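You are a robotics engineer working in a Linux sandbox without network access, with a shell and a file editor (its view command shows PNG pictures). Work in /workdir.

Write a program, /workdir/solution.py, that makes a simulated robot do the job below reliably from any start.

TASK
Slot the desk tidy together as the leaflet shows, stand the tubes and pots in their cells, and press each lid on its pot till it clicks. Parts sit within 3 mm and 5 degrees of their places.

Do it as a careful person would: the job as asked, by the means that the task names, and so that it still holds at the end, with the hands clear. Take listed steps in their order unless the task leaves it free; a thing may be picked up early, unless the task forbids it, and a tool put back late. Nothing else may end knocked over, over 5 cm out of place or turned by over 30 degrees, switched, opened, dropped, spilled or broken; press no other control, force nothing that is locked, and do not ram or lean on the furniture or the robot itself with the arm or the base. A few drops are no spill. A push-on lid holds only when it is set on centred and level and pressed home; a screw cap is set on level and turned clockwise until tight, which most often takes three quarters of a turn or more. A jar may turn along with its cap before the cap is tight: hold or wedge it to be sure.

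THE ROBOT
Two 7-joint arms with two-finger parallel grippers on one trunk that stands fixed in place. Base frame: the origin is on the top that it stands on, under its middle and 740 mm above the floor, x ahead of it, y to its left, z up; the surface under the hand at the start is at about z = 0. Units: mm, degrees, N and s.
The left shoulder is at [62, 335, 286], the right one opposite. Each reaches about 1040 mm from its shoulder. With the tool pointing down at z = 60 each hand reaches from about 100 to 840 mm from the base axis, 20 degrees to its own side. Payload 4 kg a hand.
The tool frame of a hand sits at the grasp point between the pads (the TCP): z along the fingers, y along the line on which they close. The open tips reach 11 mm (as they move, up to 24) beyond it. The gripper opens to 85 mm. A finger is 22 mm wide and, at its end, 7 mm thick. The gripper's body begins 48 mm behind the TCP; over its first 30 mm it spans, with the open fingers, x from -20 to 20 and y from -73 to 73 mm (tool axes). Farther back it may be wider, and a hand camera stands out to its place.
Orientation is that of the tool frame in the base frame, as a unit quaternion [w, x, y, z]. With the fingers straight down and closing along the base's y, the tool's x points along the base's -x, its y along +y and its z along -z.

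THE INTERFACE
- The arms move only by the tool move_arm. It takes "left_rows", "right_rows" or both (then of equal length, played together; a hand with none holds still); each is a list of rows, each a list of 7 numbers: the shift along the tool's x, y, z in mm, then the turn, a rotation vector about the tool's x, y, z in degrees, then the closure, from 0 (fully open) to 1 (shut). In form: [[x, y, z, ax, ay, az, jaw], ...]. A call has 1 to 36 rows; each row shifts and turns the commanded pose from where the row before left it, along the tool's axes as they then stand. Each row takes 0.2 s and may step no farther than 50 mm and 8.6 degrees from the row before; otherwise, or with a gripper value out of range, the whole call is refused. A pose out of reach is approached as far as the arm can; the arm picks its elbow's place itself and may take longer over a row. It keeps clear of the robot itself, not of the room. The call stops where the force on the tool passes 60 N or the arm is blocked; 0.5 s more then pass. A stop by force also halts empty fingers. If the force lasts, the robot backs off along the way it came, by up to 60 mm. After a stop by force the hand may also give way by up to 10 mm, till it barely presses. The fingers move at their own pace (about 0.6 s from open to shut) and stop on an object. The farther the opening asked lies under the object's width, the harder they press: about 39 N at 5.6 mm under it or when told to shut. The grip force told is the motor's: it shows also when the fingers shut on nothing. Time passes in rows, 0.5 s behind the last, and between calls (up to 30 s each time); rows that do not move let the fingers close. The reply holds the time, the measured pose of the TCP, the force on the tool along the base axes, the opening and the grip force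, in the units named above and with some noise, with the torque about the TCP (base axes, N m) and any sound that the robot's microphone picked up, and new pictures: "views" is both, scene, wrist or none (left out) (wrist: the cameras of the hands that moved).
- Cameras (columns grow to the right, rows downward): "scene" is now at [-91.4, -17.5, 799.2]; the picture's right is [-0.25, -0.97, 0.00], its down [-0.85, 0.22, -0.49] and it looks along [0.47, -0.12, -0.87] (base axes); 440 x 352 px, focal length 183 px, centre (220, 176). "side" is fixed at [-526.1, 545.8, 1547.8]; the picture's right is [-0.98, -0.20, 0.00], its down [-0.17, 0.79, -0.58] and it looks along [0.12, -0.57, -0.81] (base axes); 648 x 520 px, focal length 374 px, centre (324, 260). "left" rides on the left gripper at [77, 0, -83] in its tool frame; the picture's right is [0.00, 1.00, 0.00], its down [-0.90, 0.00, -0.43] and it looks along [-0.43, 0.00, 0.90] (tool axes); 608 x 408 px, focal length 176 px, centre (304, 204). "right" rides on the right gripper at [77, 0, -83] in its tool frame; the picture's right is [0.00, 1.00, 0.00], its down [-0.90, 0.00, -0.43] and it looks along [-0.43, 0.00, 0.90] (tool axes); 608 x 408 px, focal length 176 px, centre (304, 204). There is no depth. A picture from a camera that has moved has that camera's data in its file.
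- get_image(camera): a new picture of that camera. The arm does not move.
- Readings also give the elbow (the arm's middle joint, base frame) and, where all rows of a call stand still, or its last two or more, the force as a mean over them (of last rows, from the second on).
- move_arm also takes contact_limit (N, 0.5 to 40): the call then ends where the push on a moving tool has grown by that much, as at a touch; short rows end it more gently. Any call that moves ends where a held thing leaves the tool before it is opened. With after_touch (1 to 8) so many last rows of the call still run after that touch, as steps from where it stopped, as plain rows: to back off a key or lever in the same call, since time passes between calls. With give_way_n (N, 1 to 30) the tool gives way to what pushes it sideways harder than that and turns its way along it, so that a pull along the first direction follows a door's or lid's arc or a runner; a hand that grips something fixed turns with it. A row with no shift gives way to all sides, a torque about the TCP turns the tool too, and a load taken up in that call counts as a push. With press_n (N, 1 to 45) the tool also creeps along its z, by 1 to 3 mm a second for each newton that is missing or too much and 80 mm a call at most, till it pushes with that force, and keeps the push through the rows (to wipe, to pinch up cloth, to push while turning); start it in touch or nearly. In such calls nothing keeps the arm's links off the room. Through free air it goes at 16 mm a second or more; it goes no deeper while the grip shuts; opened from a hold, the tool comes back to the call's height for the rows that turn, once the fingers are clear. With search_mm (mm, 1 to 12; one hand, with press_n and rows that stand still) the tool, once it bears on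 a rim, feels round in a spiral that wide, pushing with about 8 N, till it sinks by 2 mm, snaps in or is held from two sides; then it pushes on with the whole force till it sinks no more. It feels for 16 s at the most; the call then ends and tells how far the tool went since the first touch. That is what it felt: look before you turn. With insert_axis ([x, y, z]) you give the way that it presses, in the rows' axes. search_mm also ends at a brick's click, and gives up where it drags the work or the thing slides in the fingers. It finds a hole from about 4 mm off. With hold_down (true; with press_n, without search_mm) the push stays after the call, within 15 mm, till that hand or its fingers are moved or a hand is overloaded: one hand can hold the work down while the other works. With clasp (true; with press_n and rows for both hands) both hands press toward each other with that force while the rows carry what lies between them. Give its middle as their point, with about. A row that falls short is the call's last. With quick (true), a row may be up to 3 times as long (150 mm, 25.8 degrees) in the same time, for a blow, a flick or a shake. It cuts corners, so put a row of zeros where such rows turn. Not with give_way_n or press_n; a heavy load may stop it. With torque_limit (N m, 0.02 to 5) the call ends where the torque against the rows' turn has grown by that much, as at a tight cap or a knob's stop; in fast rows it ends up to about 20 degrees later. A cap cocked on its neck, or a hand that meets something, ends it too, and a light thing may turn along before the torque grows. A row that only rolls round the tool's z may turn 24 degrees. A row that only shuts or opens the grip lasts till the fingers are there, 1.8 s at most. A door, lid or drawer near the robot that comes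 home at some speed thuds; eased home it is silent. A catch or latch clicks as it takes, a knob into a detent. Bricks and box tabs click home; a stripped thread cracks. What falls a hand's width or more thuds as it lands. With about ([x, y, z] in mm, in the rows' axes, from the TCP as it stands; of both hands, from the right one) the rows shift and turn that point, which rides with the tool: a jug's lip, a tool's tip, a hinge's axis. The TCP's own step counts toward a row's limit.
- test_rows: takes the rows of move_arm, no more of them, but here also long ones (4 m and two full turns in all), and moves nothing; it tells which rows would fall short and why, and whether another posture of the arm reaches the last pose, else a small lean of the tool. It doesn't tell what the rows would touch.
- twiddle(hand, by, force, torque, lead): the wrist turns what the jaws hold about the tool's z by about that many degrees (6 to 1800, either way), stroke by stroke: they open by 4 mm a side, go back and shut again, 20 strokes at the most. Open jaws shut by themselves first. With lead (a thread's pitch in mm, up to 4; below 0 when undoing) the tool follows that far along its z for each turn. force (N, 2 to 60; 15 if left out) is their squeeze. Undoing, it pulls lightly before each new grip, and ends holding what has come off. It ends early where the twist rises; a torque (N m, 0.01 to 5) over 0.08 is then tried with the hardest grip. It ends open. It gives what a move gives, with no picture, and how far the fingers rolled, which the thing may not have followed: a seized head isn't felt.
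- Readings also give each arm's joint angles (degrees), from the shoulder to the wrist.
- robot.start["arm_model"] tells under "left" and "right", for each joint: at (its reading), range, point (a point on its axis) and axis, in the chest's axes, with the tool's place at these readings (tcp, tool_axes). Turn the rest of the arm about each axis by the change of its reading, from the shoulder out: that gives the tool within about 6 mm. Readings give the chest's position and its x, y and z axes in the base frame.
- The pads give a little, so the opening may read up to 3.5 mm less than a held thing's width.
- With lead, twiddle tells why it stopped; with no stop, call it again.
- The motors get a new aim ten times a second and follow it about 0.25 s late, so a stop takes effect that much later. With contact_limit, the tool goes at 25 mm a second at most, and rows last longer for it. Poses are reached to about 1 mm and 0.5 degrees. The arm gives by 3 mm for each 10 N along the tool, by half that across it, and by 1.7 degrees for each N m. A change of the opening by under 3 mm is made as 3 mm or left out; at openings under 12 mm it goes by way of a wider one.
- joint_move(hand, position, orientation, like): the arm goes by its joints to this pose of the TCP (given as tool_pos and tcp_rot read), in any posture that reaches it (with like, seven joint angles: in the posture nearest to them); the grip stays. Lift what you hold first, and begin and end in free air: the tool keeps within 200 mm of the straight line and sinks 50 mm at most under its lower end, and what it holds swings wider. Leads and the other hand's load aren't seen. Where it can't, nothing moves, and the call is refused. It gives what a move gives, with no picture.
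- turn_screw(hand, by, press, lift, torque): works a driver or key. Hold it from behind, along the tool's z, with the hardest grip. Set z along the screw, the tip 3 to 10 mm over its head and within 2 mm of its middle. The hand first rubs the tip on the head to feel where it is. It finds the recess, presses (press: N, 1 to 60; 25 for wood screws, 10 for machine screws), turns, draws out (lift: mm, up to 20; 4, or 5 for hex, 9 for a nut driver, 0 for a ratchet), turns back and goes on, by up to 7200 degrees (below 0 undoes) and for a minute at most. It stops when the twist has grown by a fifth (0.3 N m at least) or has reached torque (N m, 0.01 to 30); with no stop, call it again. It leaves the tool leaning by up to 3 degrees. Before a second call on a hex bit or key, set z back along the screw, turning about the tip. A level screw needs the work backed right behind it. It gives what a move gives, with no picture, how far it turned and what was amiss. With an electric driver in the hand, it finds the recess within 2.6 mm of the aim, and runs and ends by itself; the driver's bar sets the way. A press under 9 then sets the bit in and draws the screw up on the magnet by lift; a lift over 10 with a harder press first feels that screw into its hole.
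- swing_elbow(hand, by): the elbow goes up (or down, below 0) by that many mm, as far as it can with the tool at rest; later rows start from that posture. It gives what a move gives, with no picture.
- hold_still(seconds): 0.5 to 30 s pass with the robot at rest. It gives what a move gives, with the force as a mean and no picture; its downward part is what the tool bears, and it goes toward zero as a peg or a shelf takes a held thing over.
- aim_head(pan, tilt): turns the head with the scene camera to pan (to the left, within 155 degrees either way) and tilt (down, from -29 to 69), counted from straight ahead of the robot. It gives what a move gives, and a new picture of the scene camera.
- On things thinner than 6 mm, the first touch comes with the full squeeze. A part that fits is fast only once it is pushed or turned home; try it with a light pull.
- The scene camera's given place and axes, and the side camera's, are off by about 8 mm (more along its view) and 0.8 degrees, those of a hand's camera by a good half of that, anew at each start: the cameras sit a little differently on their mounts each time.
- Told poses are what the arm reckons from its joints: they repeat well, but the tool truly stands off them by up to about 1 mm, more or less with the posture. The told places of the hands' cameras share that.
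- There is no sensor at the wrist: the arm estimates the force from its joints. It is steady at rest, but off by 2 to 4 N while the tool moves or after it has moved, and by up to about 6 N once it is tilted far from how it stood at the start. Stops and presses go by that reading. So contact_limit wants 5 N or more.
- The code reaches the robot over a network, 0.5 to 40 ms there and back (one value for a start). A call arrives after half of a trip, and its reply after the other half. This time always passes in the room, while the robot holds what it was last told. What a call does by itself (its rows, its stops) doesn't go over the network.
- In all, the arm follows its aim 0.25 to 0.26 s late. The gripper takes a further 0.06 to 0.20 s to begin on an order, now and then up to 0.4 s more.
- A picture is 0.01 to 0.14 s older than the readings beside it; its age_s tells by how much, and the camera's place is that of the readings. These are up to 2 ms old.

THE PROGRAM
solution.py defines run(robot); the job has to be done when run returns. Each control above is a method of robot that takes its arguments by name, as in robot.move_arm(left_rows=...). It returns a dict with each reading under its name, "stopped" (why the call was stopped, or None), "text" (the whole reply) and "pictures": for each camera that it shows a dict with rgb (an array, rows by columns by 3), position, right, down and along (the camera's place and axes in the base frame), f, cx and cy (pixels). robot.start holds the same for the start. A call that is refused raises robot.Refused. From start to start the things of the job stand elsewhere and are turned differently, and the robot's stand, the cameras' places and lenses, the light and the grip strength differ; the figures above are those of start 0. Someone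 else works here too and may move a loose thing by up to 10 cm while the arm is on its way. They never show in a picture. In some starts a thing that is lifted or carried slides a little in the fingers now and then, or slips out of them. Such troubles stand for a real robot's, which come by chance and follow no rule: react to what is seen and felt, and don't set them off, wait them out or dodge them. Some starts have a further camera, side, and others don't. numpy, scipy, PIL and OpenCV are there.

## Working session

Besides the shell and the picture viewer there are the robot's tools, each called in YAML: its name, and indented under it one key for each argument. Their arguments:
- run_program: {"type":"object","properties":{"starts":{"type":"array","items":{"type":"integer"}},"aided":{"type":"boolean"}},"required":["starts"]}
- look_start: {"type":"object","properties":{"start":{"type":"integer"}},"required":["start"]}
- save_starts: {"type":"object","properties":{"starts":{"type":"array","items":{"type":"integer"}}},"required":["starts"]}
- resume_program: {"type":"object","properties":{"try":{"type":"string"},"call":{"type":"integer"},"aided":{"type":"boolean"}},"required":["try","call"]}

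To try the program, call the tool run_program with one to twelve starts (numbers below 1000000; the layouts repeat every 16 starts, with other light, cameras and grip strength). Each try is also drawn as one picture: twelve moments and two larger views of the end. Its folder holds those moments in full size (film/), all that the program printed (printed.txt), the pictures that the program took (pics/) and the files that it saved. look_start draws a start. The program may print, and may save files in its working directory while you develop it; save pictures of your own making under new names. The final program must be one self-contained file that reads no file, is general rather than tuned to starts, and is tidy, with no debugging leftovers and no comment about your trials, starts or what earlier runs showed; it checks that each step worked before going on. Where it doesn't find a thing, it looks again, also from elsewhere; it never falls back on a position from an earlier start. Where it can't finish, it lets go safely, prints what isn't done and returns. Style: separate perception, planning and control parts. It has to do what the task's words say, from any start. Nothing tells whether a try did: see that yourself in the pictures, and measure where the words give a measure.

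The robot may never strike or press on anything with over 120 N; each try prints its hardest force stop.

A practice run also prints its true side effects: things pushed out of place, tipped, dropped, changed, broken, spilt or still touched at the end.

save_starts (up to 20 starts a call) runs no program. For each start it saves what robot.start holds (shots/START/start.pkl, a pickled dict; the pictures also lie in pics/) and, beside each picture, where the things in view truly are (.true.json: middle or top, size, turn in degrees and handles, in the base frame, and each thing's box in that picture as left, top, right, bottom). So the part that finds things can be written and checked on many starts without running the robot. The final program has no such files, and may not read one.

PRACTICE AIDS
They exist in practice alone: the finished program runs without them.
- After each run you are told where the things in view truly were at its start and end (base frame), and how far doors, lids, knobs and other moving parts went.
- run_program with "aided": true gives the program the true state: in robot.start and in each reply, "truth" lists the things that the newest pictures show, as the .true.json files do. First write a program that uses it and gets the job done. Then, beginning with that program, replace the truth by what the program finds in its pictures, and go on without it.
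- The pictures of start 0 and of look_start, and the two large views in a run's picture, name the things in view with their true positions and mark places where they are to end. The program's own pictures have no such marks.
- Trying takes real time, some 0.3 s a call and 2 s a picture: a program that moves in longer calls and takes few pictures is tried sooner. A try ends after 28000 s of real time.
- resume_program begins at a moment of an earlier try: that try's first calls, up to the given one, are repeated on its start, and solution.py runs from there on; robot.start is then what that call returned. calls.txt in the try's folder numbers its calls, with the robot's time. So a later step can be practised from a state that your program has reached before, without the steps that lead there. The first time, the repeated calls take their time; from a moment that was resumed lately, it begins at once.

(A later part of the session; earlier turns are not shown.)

```bash
cd /workdir/dev; sed -n 390,925p ../solution.py
```

```text
    """A picture of a hand's camera, with the pose of the tool at which it was taken."""

    def __init__(self, picture, tool, opening, mount):
        self.rgb = np.asarray(picture["rgb"], np.float32)
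        self.shade = np.log(self.rgb.mean(2) + 15.0)
        self.focal = float(picture["f"])
        self.centre = np.array([picture["cx"] - 0.5, picture["cy"] - 0.5])
        self.tool, self.opening = tool, opening
        self.remount(mount)

    def remount(self, mount):
        self.mount = mount
        self.camera = self.tool @ mount
        self.free = self._free_pixels()

    def _free_pixels(self):
        """The pixels that the hand itself does not cover."""
        covered = np.zeros(self.rgb.shape[:2], np.uint8)
        for box in gripper_boxes(self.opening):
            corners = np.array(list(itertools.product(*box.T)))
            corners[:, 2] = np.maximum(corners[:, 2], -90.0)
            pixels = self.project(corners, self.mount)
            cv2.fillConvexPoly(covered, cv2.convexHull(np.round(pixels).astype(np.int32)), 1)
        covered = cv2.dilate(covered, np.ones((7, 7), np.uint8))
        covered[:3], covered[-3:], covered[:, :3], covered[:, -3:] = 1, 1, 1, 1
        return 1 - covered

    def project(self, points, camera=None):
        local = (camera or self.camera).local(points)
        return self.centre + self.focal * local[..., :2] / np.maximum(local[..., 2:], 1.0)

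    def grain(self, points):
        """How long a stretch of a level face one pixel covers at each point."""
        way = points - self.camera.pos
        depth = np.maximum(way @ self.camera.rot[:, 2], 1.0)
        return np.sqrt(depth ** 3 / np.maximum(-way[..., 2], 1.0)) / self.focal

    def pick(self, image, pixels, method=cv2.INTER_LINEAR):
        """The image's values at any array of pixel positions."""
        pixels = np.clip(pixels, -50, 5000).astype(np.float32)
        flat = pixels.reshape(len(pixels), -1, 2)
        values = cv2.remap(image, flat[..., 0], flat[..., 1], method)
        return values.reshape(pixels.shape[:-1] + image.shape[2:])

    def sees(self, points, blockers=(), margin=1.5):
        seen = self.pick(self.free, self.project(points), cv2.INTER_NEAREST) > 0
        for blocker in blockers:
            seen &= ~blocker.hides(self.camera.pos, points, margin)
        return seen

    def colours(self, points, blockers=()):
        """The colours of those of the points that are in sight."""
        if not len(points):
            return np.zeros((0, 3), np.float32)
        return self.pick(self.rgb, self.project(points))[self.sees(points, blockers)]


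@dataclass
class Edges:
    """Points on a thing's edges, in its own frame.

    Across each edge, going the way of `across`, the colour mix `mix` (weights of the logarithms
    of red, green and blue) falls; with ANY_CHANGE the colour just changes."""
    points: np.ndarray
    along: np.ndarray
    across: np.ndarray
    mix: np.ndarray
    label: np.ndarray

    def __add__(self, other):
        return Edges(*(np.concatenate(pair) for pair in zip(vars(self).values(), vars(other).values())))

    def __radd__(self, nothing):
        return self

    def __getitem__(self, chosen):
        return Edges(*(values[chosen] for values in vars(self).values()))

    def __len__(self):
        return len(self.points)

    def shifted(self, by):
        return replace(self, points=self.points + by)


BRIGHTNESS = (0.3, 0.5, 0.2)
REDNESS = (1.0, -1.0, 0.0)
WOODINESS = (1.0, -0.5, 0.0)
GREEN = (0.0, 1.0, 0.0)
BLUE = (0.0, 0.0, 1.0)
ANY_CHANGE = (0.0, 0.0, 0.0)
FLUTES, KNOB, NOTCHES = -1, -2, -3


def line_edge(start, end, across, mix=BRIGHTNESS, label=0, spacing=5.0):
    start, end = np.array(start, float), np.array(end, float)
    count = max(1, round(np.linalg.norm(end - start) / spacing))
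    share = (np.arange(count)[:, None] + 0.5) / count
    return Edges(start + share * (end - start), np.tile(unit(end - start), (count, 1)),
                 np.tile(np.array(across, float), (count, 1)), np.tile(mix, (count, 1)), np.full(count, label))


def circle_edge(radius, z, outward, mix=BRIGHTNESS, label=0, count=48):
    radial = circle(1.0, 0.0, count)
    return Edges(radius * radial + z * UP, np.cross(UP, radial), outward * radial,
                 np.tile(mix, (count, 1)), np.full(count, label))


def silhouette(view, pose, bodies, mix, label=0, spacing=4.0):
    """The outline that a thing made of convex bodies, each given by its corners, shows in the view."""
    eye, solids, outline = pose.local(view.camera.pos), [Solid(corners) for corners in bodies], []
    for corners, solid in zip(bodies, solids):
        ring = corners[cv2.convexHull(view.project(pose.apply(corners)).astype(np.float32), returnPoints=False).ravel()]
        normals = unit(np.cross(np.roll(ring, -1, 0) - ring, ring - eye))
        edges = sum(line_edge(start, end, normal * np.sign(normal @ (start - corners.mean(0))), mix, label, spacing)
                    for start, end, normal in zip(ring, np.roll(ring, -1, 0), normals))
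        for other in solids:
            if other is not solid:
                edges = edges[~other.hides(eye, 4 * edges.points - 3 * eye, 1.0)]
        outline.append(edges)
    return sum(outline)


@dataclass
class Match:
    """Where a picture shows the edge points that it could show."""
    view: View
    edges: Edges
    pixels: np.ndarray
    normals: np.ndarray
    expected: int

    def misfit(self, pose, camera=None):
        """How far each point lies outside its edge in the picture, in pixels."""
        shown = self.view.project(pose.apply(self.edges.points), camera)
        return ((shown - self.pixels) * self.normals).sum(-1)


def match_edges(view, edges, pose, reach, blockers=(), contrast=0.06):
    """Looks, up to `reach` pixels to either side of each edge point, for the steepest fall."""
    edges = edges[view.sees(pose.apply(edges.points), blockers)]
    if not len(edges):
        return Match(view, edges, np.zeros((0, 2)), np.zeros((0, 2)), 0)
    world = pose.apply(edges.points)
    pixels = view.project(world)
    along = unit(view.project(world + 0.1 * edges.along @ pose.rot.T) - pixels)
    normals = np.stack([-along[:, 1], along[:, 0]], -1)
    normals *= np.sign(((view.project(world + 0.1 * edges.across @ pose.rot.T) - pixels) * normals).sum(-1))[:, None]
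    offsets = np.arange(-reach - 1.0, reach + 1.01, 0.25)
    grid = (pixels[:, None, None] + offsets[None, :, None, None] * normals[:, None, None]
            + np.arange(-1.5, 1.6)[None, None, :, None] * along[:, None, None])
    colours = view.pick(view.rgb, grid, cv2.INTER_CUBIC).mean(2)
    steps = (colours[:, :-6] - colours[:, 6:]) / (colours.mean(1, keepdims=True) + 12.0)
    fall = np.where(edges.mix.any(1)[:, None], (steps * edges.mix[:, None]).sum(-1), np.sqrt((steps ** 2).mean(-1)))
    offsets = offsets[3:-3]
    peak = (fall[:, 1:-1] >= fall[:, :-2]) & (fall[:, 1:-1] >= fall[:, 2:])
    nearness = 1.0 - 0.4 * (offsets[1:-1] / reach) ** 2
    best = (fall[:, 1:-1] * peak * nearness).argmax(1) + 1
    index = np.arange(len(best))
    before, at, after = fall[index, best - 1], fall[index, best], fall[index, best + 1]
    found = offsets[best] + 0.125 * np.clip((before - after) / np.minimum(before - 2 * at + after, -1e-9), -2, 2)
    good = peak[index, best - 1] & (at > contrast)
    return Match(view, edges[good], (pixels + found[:, None] * normals)[good], normals[good], len(edges))


def match_flutes(view, panel, placed, pose, reach, blockers=()):
    """Looks to either side of a panel's top edge for the zigzag of its corrugation.

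    `placed` is the panel's pose in the frame of the thing that is fitted."""
    period = FLUTE / math.hypot(1.0, panel.slope)
    middles = np.arange(period - panel.half_length, panel.half_length - period, period)
    edges = Edges(placed.apply(np.c_[np.full_like(middles, panel.zigzag), middles, panel.top(middles)]),
                  *(np.tile(row, (len(middles), 1)) for row in (placed.rot[:, 1], placed.rot[:, 0], BRIGHTNESS)),
                  np.full(len(middles), FLUTES))
    world, along = pose.apply(edges.points), pose.rot @ placed.rot @ [0.0, 1.0, panel.slope]
    lengthwise = view.project(world + period * along) - view.project(world)
    facing = unit(view.camera.pos - world) @ (pose.rot @ placed.rot[:, 2])
    seen = view.sees(world, blockers, -0.5) & (np.linalg.norm(lengthwise, axis=1) > 3.2) & (facing > 0.3)
    edges, world, lengthwise = edges[seen], world[seen], lengthwise[seen]
    if not len(edges):
        return Match(view, edges, np.zeros((0, 2)), np.zeros((0, 2)), 0)
    across = pose.rot @ placed.rot[:, 0]
    offsets, steps = 0.25 * np.arange(-4 * reach - 5, 4 * reach + 6), np.arange(-9.5, 10.0) / 8
    grid = world[:, None, None] + offsets[:, None, None] * across + period * steps[:, None] * along
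    window = np.hanning(len(steps) + 2)[1:-1]
    window /= window.sum()
    shades = view.pick(view.shade, view.project(grid), cv2.INTER_CUBIC)
    waves = (shades - (shades @ window)[..., None]) @ (window * np.exp(2j * np.pi * steps))
    left, right = waves[:, :-10], waves[:, 10:]
    strength = np.abs(left - right) - np.abs(left + right)
    best = strength.argmax(1)
    good = (strength.max(1) > 0.015) & (best > 0) & (best < strength.shape[1] - 1)
    pixels = view.project(world + offsets[best + 5, None] * across)
    return Match(view, edges[good], pixels[good], unit(lengthwise[good, ::-1] * [-1, 1]), len(edges))


@dataclass
class Fit:
    pose: Pose
    matches: list

    def share(self, *labels, within=0.9):
        """The share of the edge points in view that lie on an edge of the picture."""
        return self.count(*labels, within=within) / max(1, sum(match.expected for match in self.matches))

    def count(self, *labels, within=0.9):
        return sum(int(((np.abs(match.misfit(self.pose)) < within)
                        & (np.isin(match.edges.label, labels) | (not labels))).sum()) for match in self.matches)


FLAT = (60.0, 60.0, 0.0, 0.0, 0.0, 30.0)


def fit_edges(views, edges, guess, slack=FLAT, reaches=(5, 3, 2), blockers=(), contrast=0.06, panels=()):
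    """Moves a thing from the guess till its edges, and the tops of its panels, lie on those of the pictures.

    `slack` tells how far it is expected to be off, along and about each of its own axes."""
    slack = np.array(slack, float)
    loose = slack > 0
    change, matches = np.zeros(loose.sum()), []

    def moved(values):
        six = np.zeros(6)
        six[loose] = values
        return guess.nudged(six)

    def misfits(values):
        pose = moved(values)
        return np.concatenate([match.misfit(pose) for match in matches] + [0.5 * values / slack[loose]])

    for reach in reaches:
        pose = moved(change)
        matches = [match_edges(view, edges(view, pose) if callable(edges) else edges, pose, reach, blockers, contrast)
                   for view in views if edges is not None]
        matches += [match_flutes(view, panel, placed, pose, reach + 0.5, blockers)
                    for view in views for panel, placed in panels]
        change = least_squares(misfits, change, loss="cauchy", f_scale=reach / 4, max_nfev=25, xtol=1e-4).x
    return Fit(moved(change), matches)


class Area:
    """A grid over a part of the table."""

    def __init__(self, low, high, step=2.0):
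        self.step = step
        self.x, self.y = np.meshgrid(np.arange(low[0], high[0], step), np.arange(low[1], high[1], step))

    def slopes(self, views, z, mix):
        """Which way the colour mix rises at the height z, as a mean over the views that show the place."""
        points = np.stack([self.x, self.y, np.full_like(self.x, z)], -1)
        total, seen = np.zeros((2, *self.x.shape), np.float32), np.zeros(self.x.shape, np.float32)
        for view in views:
            pixels = view.project(points)
            shown = view.pick(view.free, pixels, cv2.INTER_NEAREST) * (view.grain(points) < 5.0)
            if shown.any():
                image = cv2.GaussianBlur(view.pick(np.log(view.rgb + 12.0) @ np.float32(mix), pixels), (0, 0), 0.8)
                slope = np.array(np.gradient(image, self.step)[::-1])
                total += shown * slope / (np.hypot(*slope) + 0.025)
                seen += shown
        return total / np.maximum(seen, min(len(views), 2.0))

    def search(self, views, edges, yaws=(0.0,), count=1, spacing=20.0):
        """The places, best first, where a thing's level edges agree with the views: (score, pose) pairs."""
        kinds, kind = np.unique(np.c_[edges.points[:, 2], edges.mix], axis=0, return_inverse=True)
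        slopes = [self.slopes(views, row[0], row[1:]) for row in kinds]
        radius = math.ceil(np.linalg.norm(edges.points[:, :2], axis=1).max() / self.step) + 1
        best, best_yaw = np.full(self.x.shape, -1.0), np.zeros(self.x.shape)
        for yaw in yaws:
            cells = np.round(edges.points @ about_z(yaw).T / self.step).astype(int) + radius
            across, score = edges.across @ about_z(yaw).T, 0.0
            for index, slope in enumerate(slopes):
                chosen = kind.ravel() == index
                for axis in (0, 1):
                    kernel = np.zeros((2 * radius + 1,) * 2, np.float32)
                    np.add.at(kernel, (cells[chosen, 1], cells[chosen, 0]), -across[chosen, axis] / len(edges))
                    score = score + cv2.filter2D(slope[axis], -1, kernel, borderType=cv2.BORDER_CONSTANT)
            best_yaw[score > best] = yaw
            best = np.maximum(best, score)
        found = []
        for _ in range(count):
            at = np.unravel_index(best.argmax(), best.shape)
            found.append((float(best[at]), level(self.x[at], self.y[at], 0.0, best_yaw[at])))
            best[np.hypot(self.x - self.x[at], self.y - self.y[at]) < spacing] = -1.0
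        return found


def around(place, radius, step=2.0):
    return Area(place[:2] - radius, place[:2] + radius, step)


TABLE = ((-40.0, -520.0), (700.0, 440.0))


# ======================================================================================
# Perception: the base
# ======================================================================================

GROOVE_EDGE, SIDE_EDGE, BACK_EDGE, RED_EDGE, RIM_EDGE = range(5)


def base_edges(outline):
    (hu, hv), (gu, gv), z = BASE_HALF, GROOVE_HALF, BASE_TOP
    edges = sum(line_edge([u + s * gu, -gv + 5, z], [u + s * gu, gv - 5, z], [-s, 0, 0], label=GROOVE_EDGE)
                for u in GROOVES for s in (-1, 1))
    edges += sum(line_edge([s * hu, -gv + 4, z], [s * hu, hv - 4, z], [s, 0, 0], outline, SIDE_EDGE) for s in (-1, 1))
    edges += line_edge([-hu + 4, hv, z], [hu - 4, hv, z], [0, 1, 0], outline, BACK_EDGE, 3)
    edges += sum(line_edge([u + 7, -gv, z], [u + PITCH - 7, -gv, z], [0, -1, 0], GREEN, RED_EDGE, 3)
                 for u in GROOVES[:-1])
    edges += sum(line_edge([s * hu, -hv + 1.5, z], [s * hu, -gv - 1.5, z], [s, 0, 0], REDNESS, RED_EDGE, 0.7)
                 for s in (-1, 1))
    return edges + line_edge([-hu + 4, -hv, z], [hu - 4, -hv, z], [0, -1, 0], REDNESS, RED_EDGE, 3)


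BASE_EDGES = base_edges(BRIGHTNESS)
SHADED_BASE_EDGES = base_edges(WOODINESS)


def calibrate(views, base):
    """The camera's true mount and the base's pose, from views of the bare base.

    The last of the unknowns is how far the bright edges seem to have spread."""
    start = views[0].mount
    places = [fit_edges([view], BASE_EDGES, base, (60, 60, 8, 0, 0, 30), (7, 5, 3, 2)) for view in views]
    matches = [place.matches[0] for place in places if place.share() > 0.5]
    slack = np.array([5.0, 5.0, 8.0, 1.0, 1.0, 1.0, 50.0, 50.0, 30.0, 1.0])

    def unpack(values):
        return start.nudged(values[:6]), base.at_height(0.0) @ level(*values[6:8], 0.0, values[8])

    def misfits(values):
        mount, pose = unpack(values)
        return np.concatenate([match.misfit(pose, match.view.tool @ mount) + values[9] * (match.edges.mix[:, 1] > 0)
                               for match in matches])

    values = np.zeros(len(slack))
    for scale in (2.0, 0.5, 0.4):
        values = least_squares(lambda v: np.r_[misfits(v), 0.3 * v / slack], values, loss="soft_l1", f_scale=scale).x
        mount, pose = unpack(values)
        for view in views:
            view.remount(mount)
        matches = [match_edges(view, BASE_EDGES, pose, 2) for view in views]
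    return mount, Fit(pose, matches)


def redness(views, base, v, blockers=()):
    """How red the views show a line across the base's top; 0 where it is hidden."""
    points = base.apply([[u, v, BASE_TOP] for u in np.arange(-90.0, 91.0, 6.0)])
    colours = np.concatenate([view.colours(points, blockers) for view in views]) + 12.0
    return np.median(np.log(colours) @ REDNESS) if len(colours) > 5 else 0.0


def front_redness(views, base):
    """How much redder the views show the base's front edge than its back edge."""
    return redness(views, base, -FRONT_STRIPE) - redness(views, base, FRONT_STRIPE)


def find_bare_base(view):
    """The base as one view shows it, with a camera that may sit some way off its told place."""
    plain = BASE_EDGES[BASE_EDGES.label == GROOVE_EDGE]
    (_, guess), = Area(*TABLE, 3.0).search([view], BASE_EDGES[BASE_EDGES.label != RED_EDGE], np.arange(0.0, 180.0, 3.0))
    guess = fit_edges([view], plain, guess, (60, 0, 10, 0, 0, 30), (3, 2)).pose
    fits = [fit_edges([view], BASE_EDGES, guess.nudged([0, along, 0, 0, 0, yaw]), (60, 60, 10, 0, 0, 30), (3, 2, 2))
            for yaw in (0.0, 180.0) for along in (-3.5, 3.5)]
    return max(fits, key=lambda fit: front_redness([view], fit.pose) + fit.share())


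def tidy_edges(scene):
    """The base's edges that the fitted panels leave open, and the rims of the fitted cups."""
    edges = SHADED_BASE_EDGES
    for part, pose in scene.fitted.items():
        if part in SLOPING:
            edges = edges[(edges.label != GROOVE_EDGE) | (np.abs(edges.points[:, 0] - pose.pos[0]) > 5.0)]
        elif isinstance(part, Cup):
            edges += circle_edge(CUP_BORE, part.height, -1.0, label=RIM_EDGE, count=24).shifted(pose.pos)
    return edges


def fit_tidy(views, scene, guess, blockers=(), reaches=(4, 3, 2), grid_only=False):
    """The base's pose near the guess, by its own edges and by the tops of the panels in it."""
    blockers = [*blockers, *replace(scene, base=guess.shifted(-2.0 * UP)).solids()]
    panels = [(part, part.home) for part in scene.fitted if isinstance(part, Panel)]
    edges = None if grid_only and len(panels) == len(SLOPING + SLOTTED) else tidy_edges(scene)
    return fit_edges(views, edges, guess, (2, 2, 0, 0, 0, 1), reaches, blockers, panels=panels)


def measure_play(views, scene):
    """The base's own pose in the frame of its grid, by as much of its outline as shows from above."""
    edges = base_edges(ANY_CHANGE)
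    fit = fit_edges(views, edges[edges.label != GROOVE_EDGE], scene.base @ scene.play, (1.5, 1.5, 0, 0, 0, 1),
                    (3, 2, 2), scene.solids())
    return scene.base.inverse() @ fit.pose if fit.share() > 0.6 and apart(fit.pose, scene.base) < 4.0 else scene.play


def tidy_likelihood(fit, views, blockers):
    """How well edges and red stripe bear a pose of the base out."""
    stripe = np.clip(redness(views, fit.pose, -FRONT_STRIPE, blockers), 0.0, 0.6)
    return fit.share() * min(1.0, fit.count() / 60) * (1.0 + 0.7 * stripe)


def follow_tidy(views, scene, blockers=()):
    """The base's pose about where it was; along the grooves, one side of the red stripe may pass for the other."""
    fits = [fit_tidy(views, scene, scene.base @ level(0.0, along, 0.0), blockers) for along in (0.0, -7.0, 7.0)]
    blockers = [*blockers, *scene.solids()]
    return max(fits, key=lambda fit: tidy_likelihood(fit, views, blockers) - 0.01 * apart(fit.pose, scene.base))


def find_tidy(views, scene, blockers=()):
    """The base's pose after it has been moved."""
    yaws = scene.base.yaw + np.arange(-60.0, 61.0, 3.0)
    places = around(scene.base.pos, 140.0, 3.0).search(views, tidy_edges(scene), yaws, count=8, spacing=10.0)
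    fits = [fit_tidy(views, scene, place, blockers, (6, 4, 3, 2)) for _, place in places]
    best = max(fits, key=lambda fit: tidy_likelihood(fit, views, blockers))
    return follow_tidy(views, replace(scene, base=best.pose), blockers)


# ======================================================================================
# Perception: racks and standing parts
# ======================================================================================

def tray_edges(rack, z, mix):
    corners = block(rack.half, 0.0)[[0, 2, 6, 4]] + z * UP
    return sum(line_edge(a + 3 * unit(b - a), b - 3 * unit(b - a), unit((a + b) * [1, 1, 0]), mix, spacing=3.0)
               for a, b in zip(corners, np.roll(corners, -1, 0)))


def fit_rack(views, rack, guess, panels):
    """The rack's pose near the guess, by its tray and by the panels that still stand in it."""
    seats = [(panel, rack.seat(panel)) for panel in panels]
    blockers = [Solid((guess @ seat).apply(panel.corners())) for panel, seat in seats]
    return fit_edges(views, tray_edges(rack, RACK_TOP, (0.6, 0.4, 0.0)), guess, FLAT, (4, 2, 2), blockers, panels=seats)


def find_rack(views, rack, base):
    """The full rack's pose by its outline against the mat, which hardly tells its front from its back."""
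    bodies = [block(rack.half, RACK_TOP)] + [rack.seat(panel).apply(panel.corners()) for panel in rack.panels]
    rim = tray_edges(rack, 0.7 * RACK_TOP, REDNESS)
    places = Area(*TABLE, 3.0).search(views, rim, np.arange(0.0, 180.0, 3.0), count=6, spacing=40.0)
    fits = [fit_edges(views, lambda view, pose: silhouette(view, pose, bodies, REDNESS), spun(place, spin),
                      FLAT, (4, 2, 2), contrast=0.12)
            for _, place in places for spin in (0.0, 180.0) if apart(place, base) > 100.0]
    return max(fits, key=Fit.share).pose


def fit_rack_both_ways(views, rack, place):
    """The full rack fitted either way round; the way that shows more of its panels' tops comes first."""
    fits = [fit_rack(views, rack, spun(place, spin), rack.panels) for spin in (0.0, 180.0)]
    return sorted(fits, key=lambda fit: -fit.count(FLUTES))


def fit_standing_panel(views, panel, guess, blockers=()):
    """Where the top edge of a panel lies, across its board, when it stands or leans in a groove."""
    return max((fit_edges(views, None, guess.nudged([0, 0, 0, 0, lean, 0]), (3, 0, 0, 0, 0, 2), (3, 2), blockers,
                          panels=[(panel, level(0, 0, 0))]) for lean in (0.0, -4.5, 4.5, -9.0, 9.0)), key=Fit.count)


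def top_offset(panel, pose, upright):
    """How far to the side of its upright place a panel's top edge is."""
    return abs(upright.local(pose.apply(panel.height * UP))[0])


def tint(part, colours):
    """How well each of the colours agrees with the part's, from 0 to 1."""
    hue, saturation, _ = cv2.cvtColor(np.float32(colours)[None] / 255.0, cv2.COLOR_RGB2HSV)[0].T
    own, spread, least = part.colour
    return np.exp(-(wrap(hue - own) / spread) ** 2) * np.clip((saturation - least) / 0.15, 0.0, 1.0)


def chroma(part):
    """The colour mix in which the part stands out, whatever the light."""
    logs = np.log(cv2.cvtColor(np.float32([[[part.colour[0], 0.65, 1.0]]]), cv2.COLOR_HSV2RGB)[0, 0])
    return tuple(2.0 * (logs - logs.mean()) / np.ptp(logs))


def colour_share(part, views, pose, blockers=()):
    """How much of a cup's wall, or of a lid's disc, shows the part's colour."""
    colours = []
    for view in views:
        if isinstance(part, Lid):
            points = np.r_[circle(13.0, LID_DISC), circle(18.0, LID_DISC)]
        else:
            points = np.concatenate([circle(CUP_RADIUS, z) for z in np.linspace(8.0, part.height - 8.0, 6)])
            facing = (unit(pose.local(view.camera.pos) - points) * points)[:, :2].sum(1) / CUP_RADIUS
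            points = points[facing > 0.15]
        colours.append(view.colours(pose.apply(points), blockers))
    colours = np.concatenate(colours)
    return float(tint(part, colours).mean()) if len(colours) > 8 else 0.0


def top_edges(part):
    """The edges of a cup's white rim, or of a lid's disc."""
    if isinstance(part, Lid):
        return circle_edge(CUP_RADIUS, (PLUG + LID_DISC) / 2, 1.0, chroma(part))
    return circle_edge(CUP_BORE, part.height, -1.0) + circle_edge(CUP_RADIUS, part.height, 1.0, BLUE)


def fit_round(views, part, guess, blockers=(), reaches=(4, 2, 2)):
    """A cup's or a lid's pose near the guess."""
    def lid_edges(view, pose):
        disc = silhouette(view, pose, [cylinder(CUP_RADIUS, PLUG, LID_DISC)], ANY_CHANGE, spacing=3.0)
        return disc + circle_edge(KNOB_RADIUS, part.height, 1.0, BLUE, KNOB, 20)

    edges = lid_edges if isinstance(part, Lid) else top_edges(part)
    return fit_edges(views, edges, guess, (20, 20, 0, 0, 0, 0), reaches, blockers, 0.12)


@dataclass
class Sighting:
    sureness: float
    pose: Pose


def sight_round(views, part, guess, blockers=()):
    """A cup or a lid near the guess, and how sure it is by shape and colour that it is this one."""
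    fit = fit_round(views, part, guess, blockers)
    shape = fit.share(within=1.2) * min(1.0, fit.count(within=1.2) / 16)
    if isinstance(part, Lid):
        shape *= 0.7 * min(1.0, 6.0 * fit.share(KNOB, within=1.2))
    return Sighting(shape * colour_share(part, views, fit.pose, blockers), fit.pose)


def find_round(views, part, area, scene, z=0.0):
    """The likeliest place in the area for a cup or a lid that stands at the height z."""
    taken = [pose for other, pose in scene.poses(but=[part]).items()
             if not isinstance(other, Panel) and pose.pos[2] + other.height > z + 5.0]
    places = [place.at_height(z) for _, place in area.search(views, top_edges(part).shifted(z * UP), count=8)
              if all(apart(place, pose) > 35.0 for pose in taken)]
    sightings = [sight_round(views, part, place, scene.solids(but=[part])) for place in places]
    return max(sightings, key=by_sureness, default=Sighting(0.0, None))


# ======================================================================================
# Perception: fallen parts
# ======================================================================================

def brownness(rgb):
    """A measure of colour that shadows hardly change: grey board is low in it, wood middling, brown board high."""
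```

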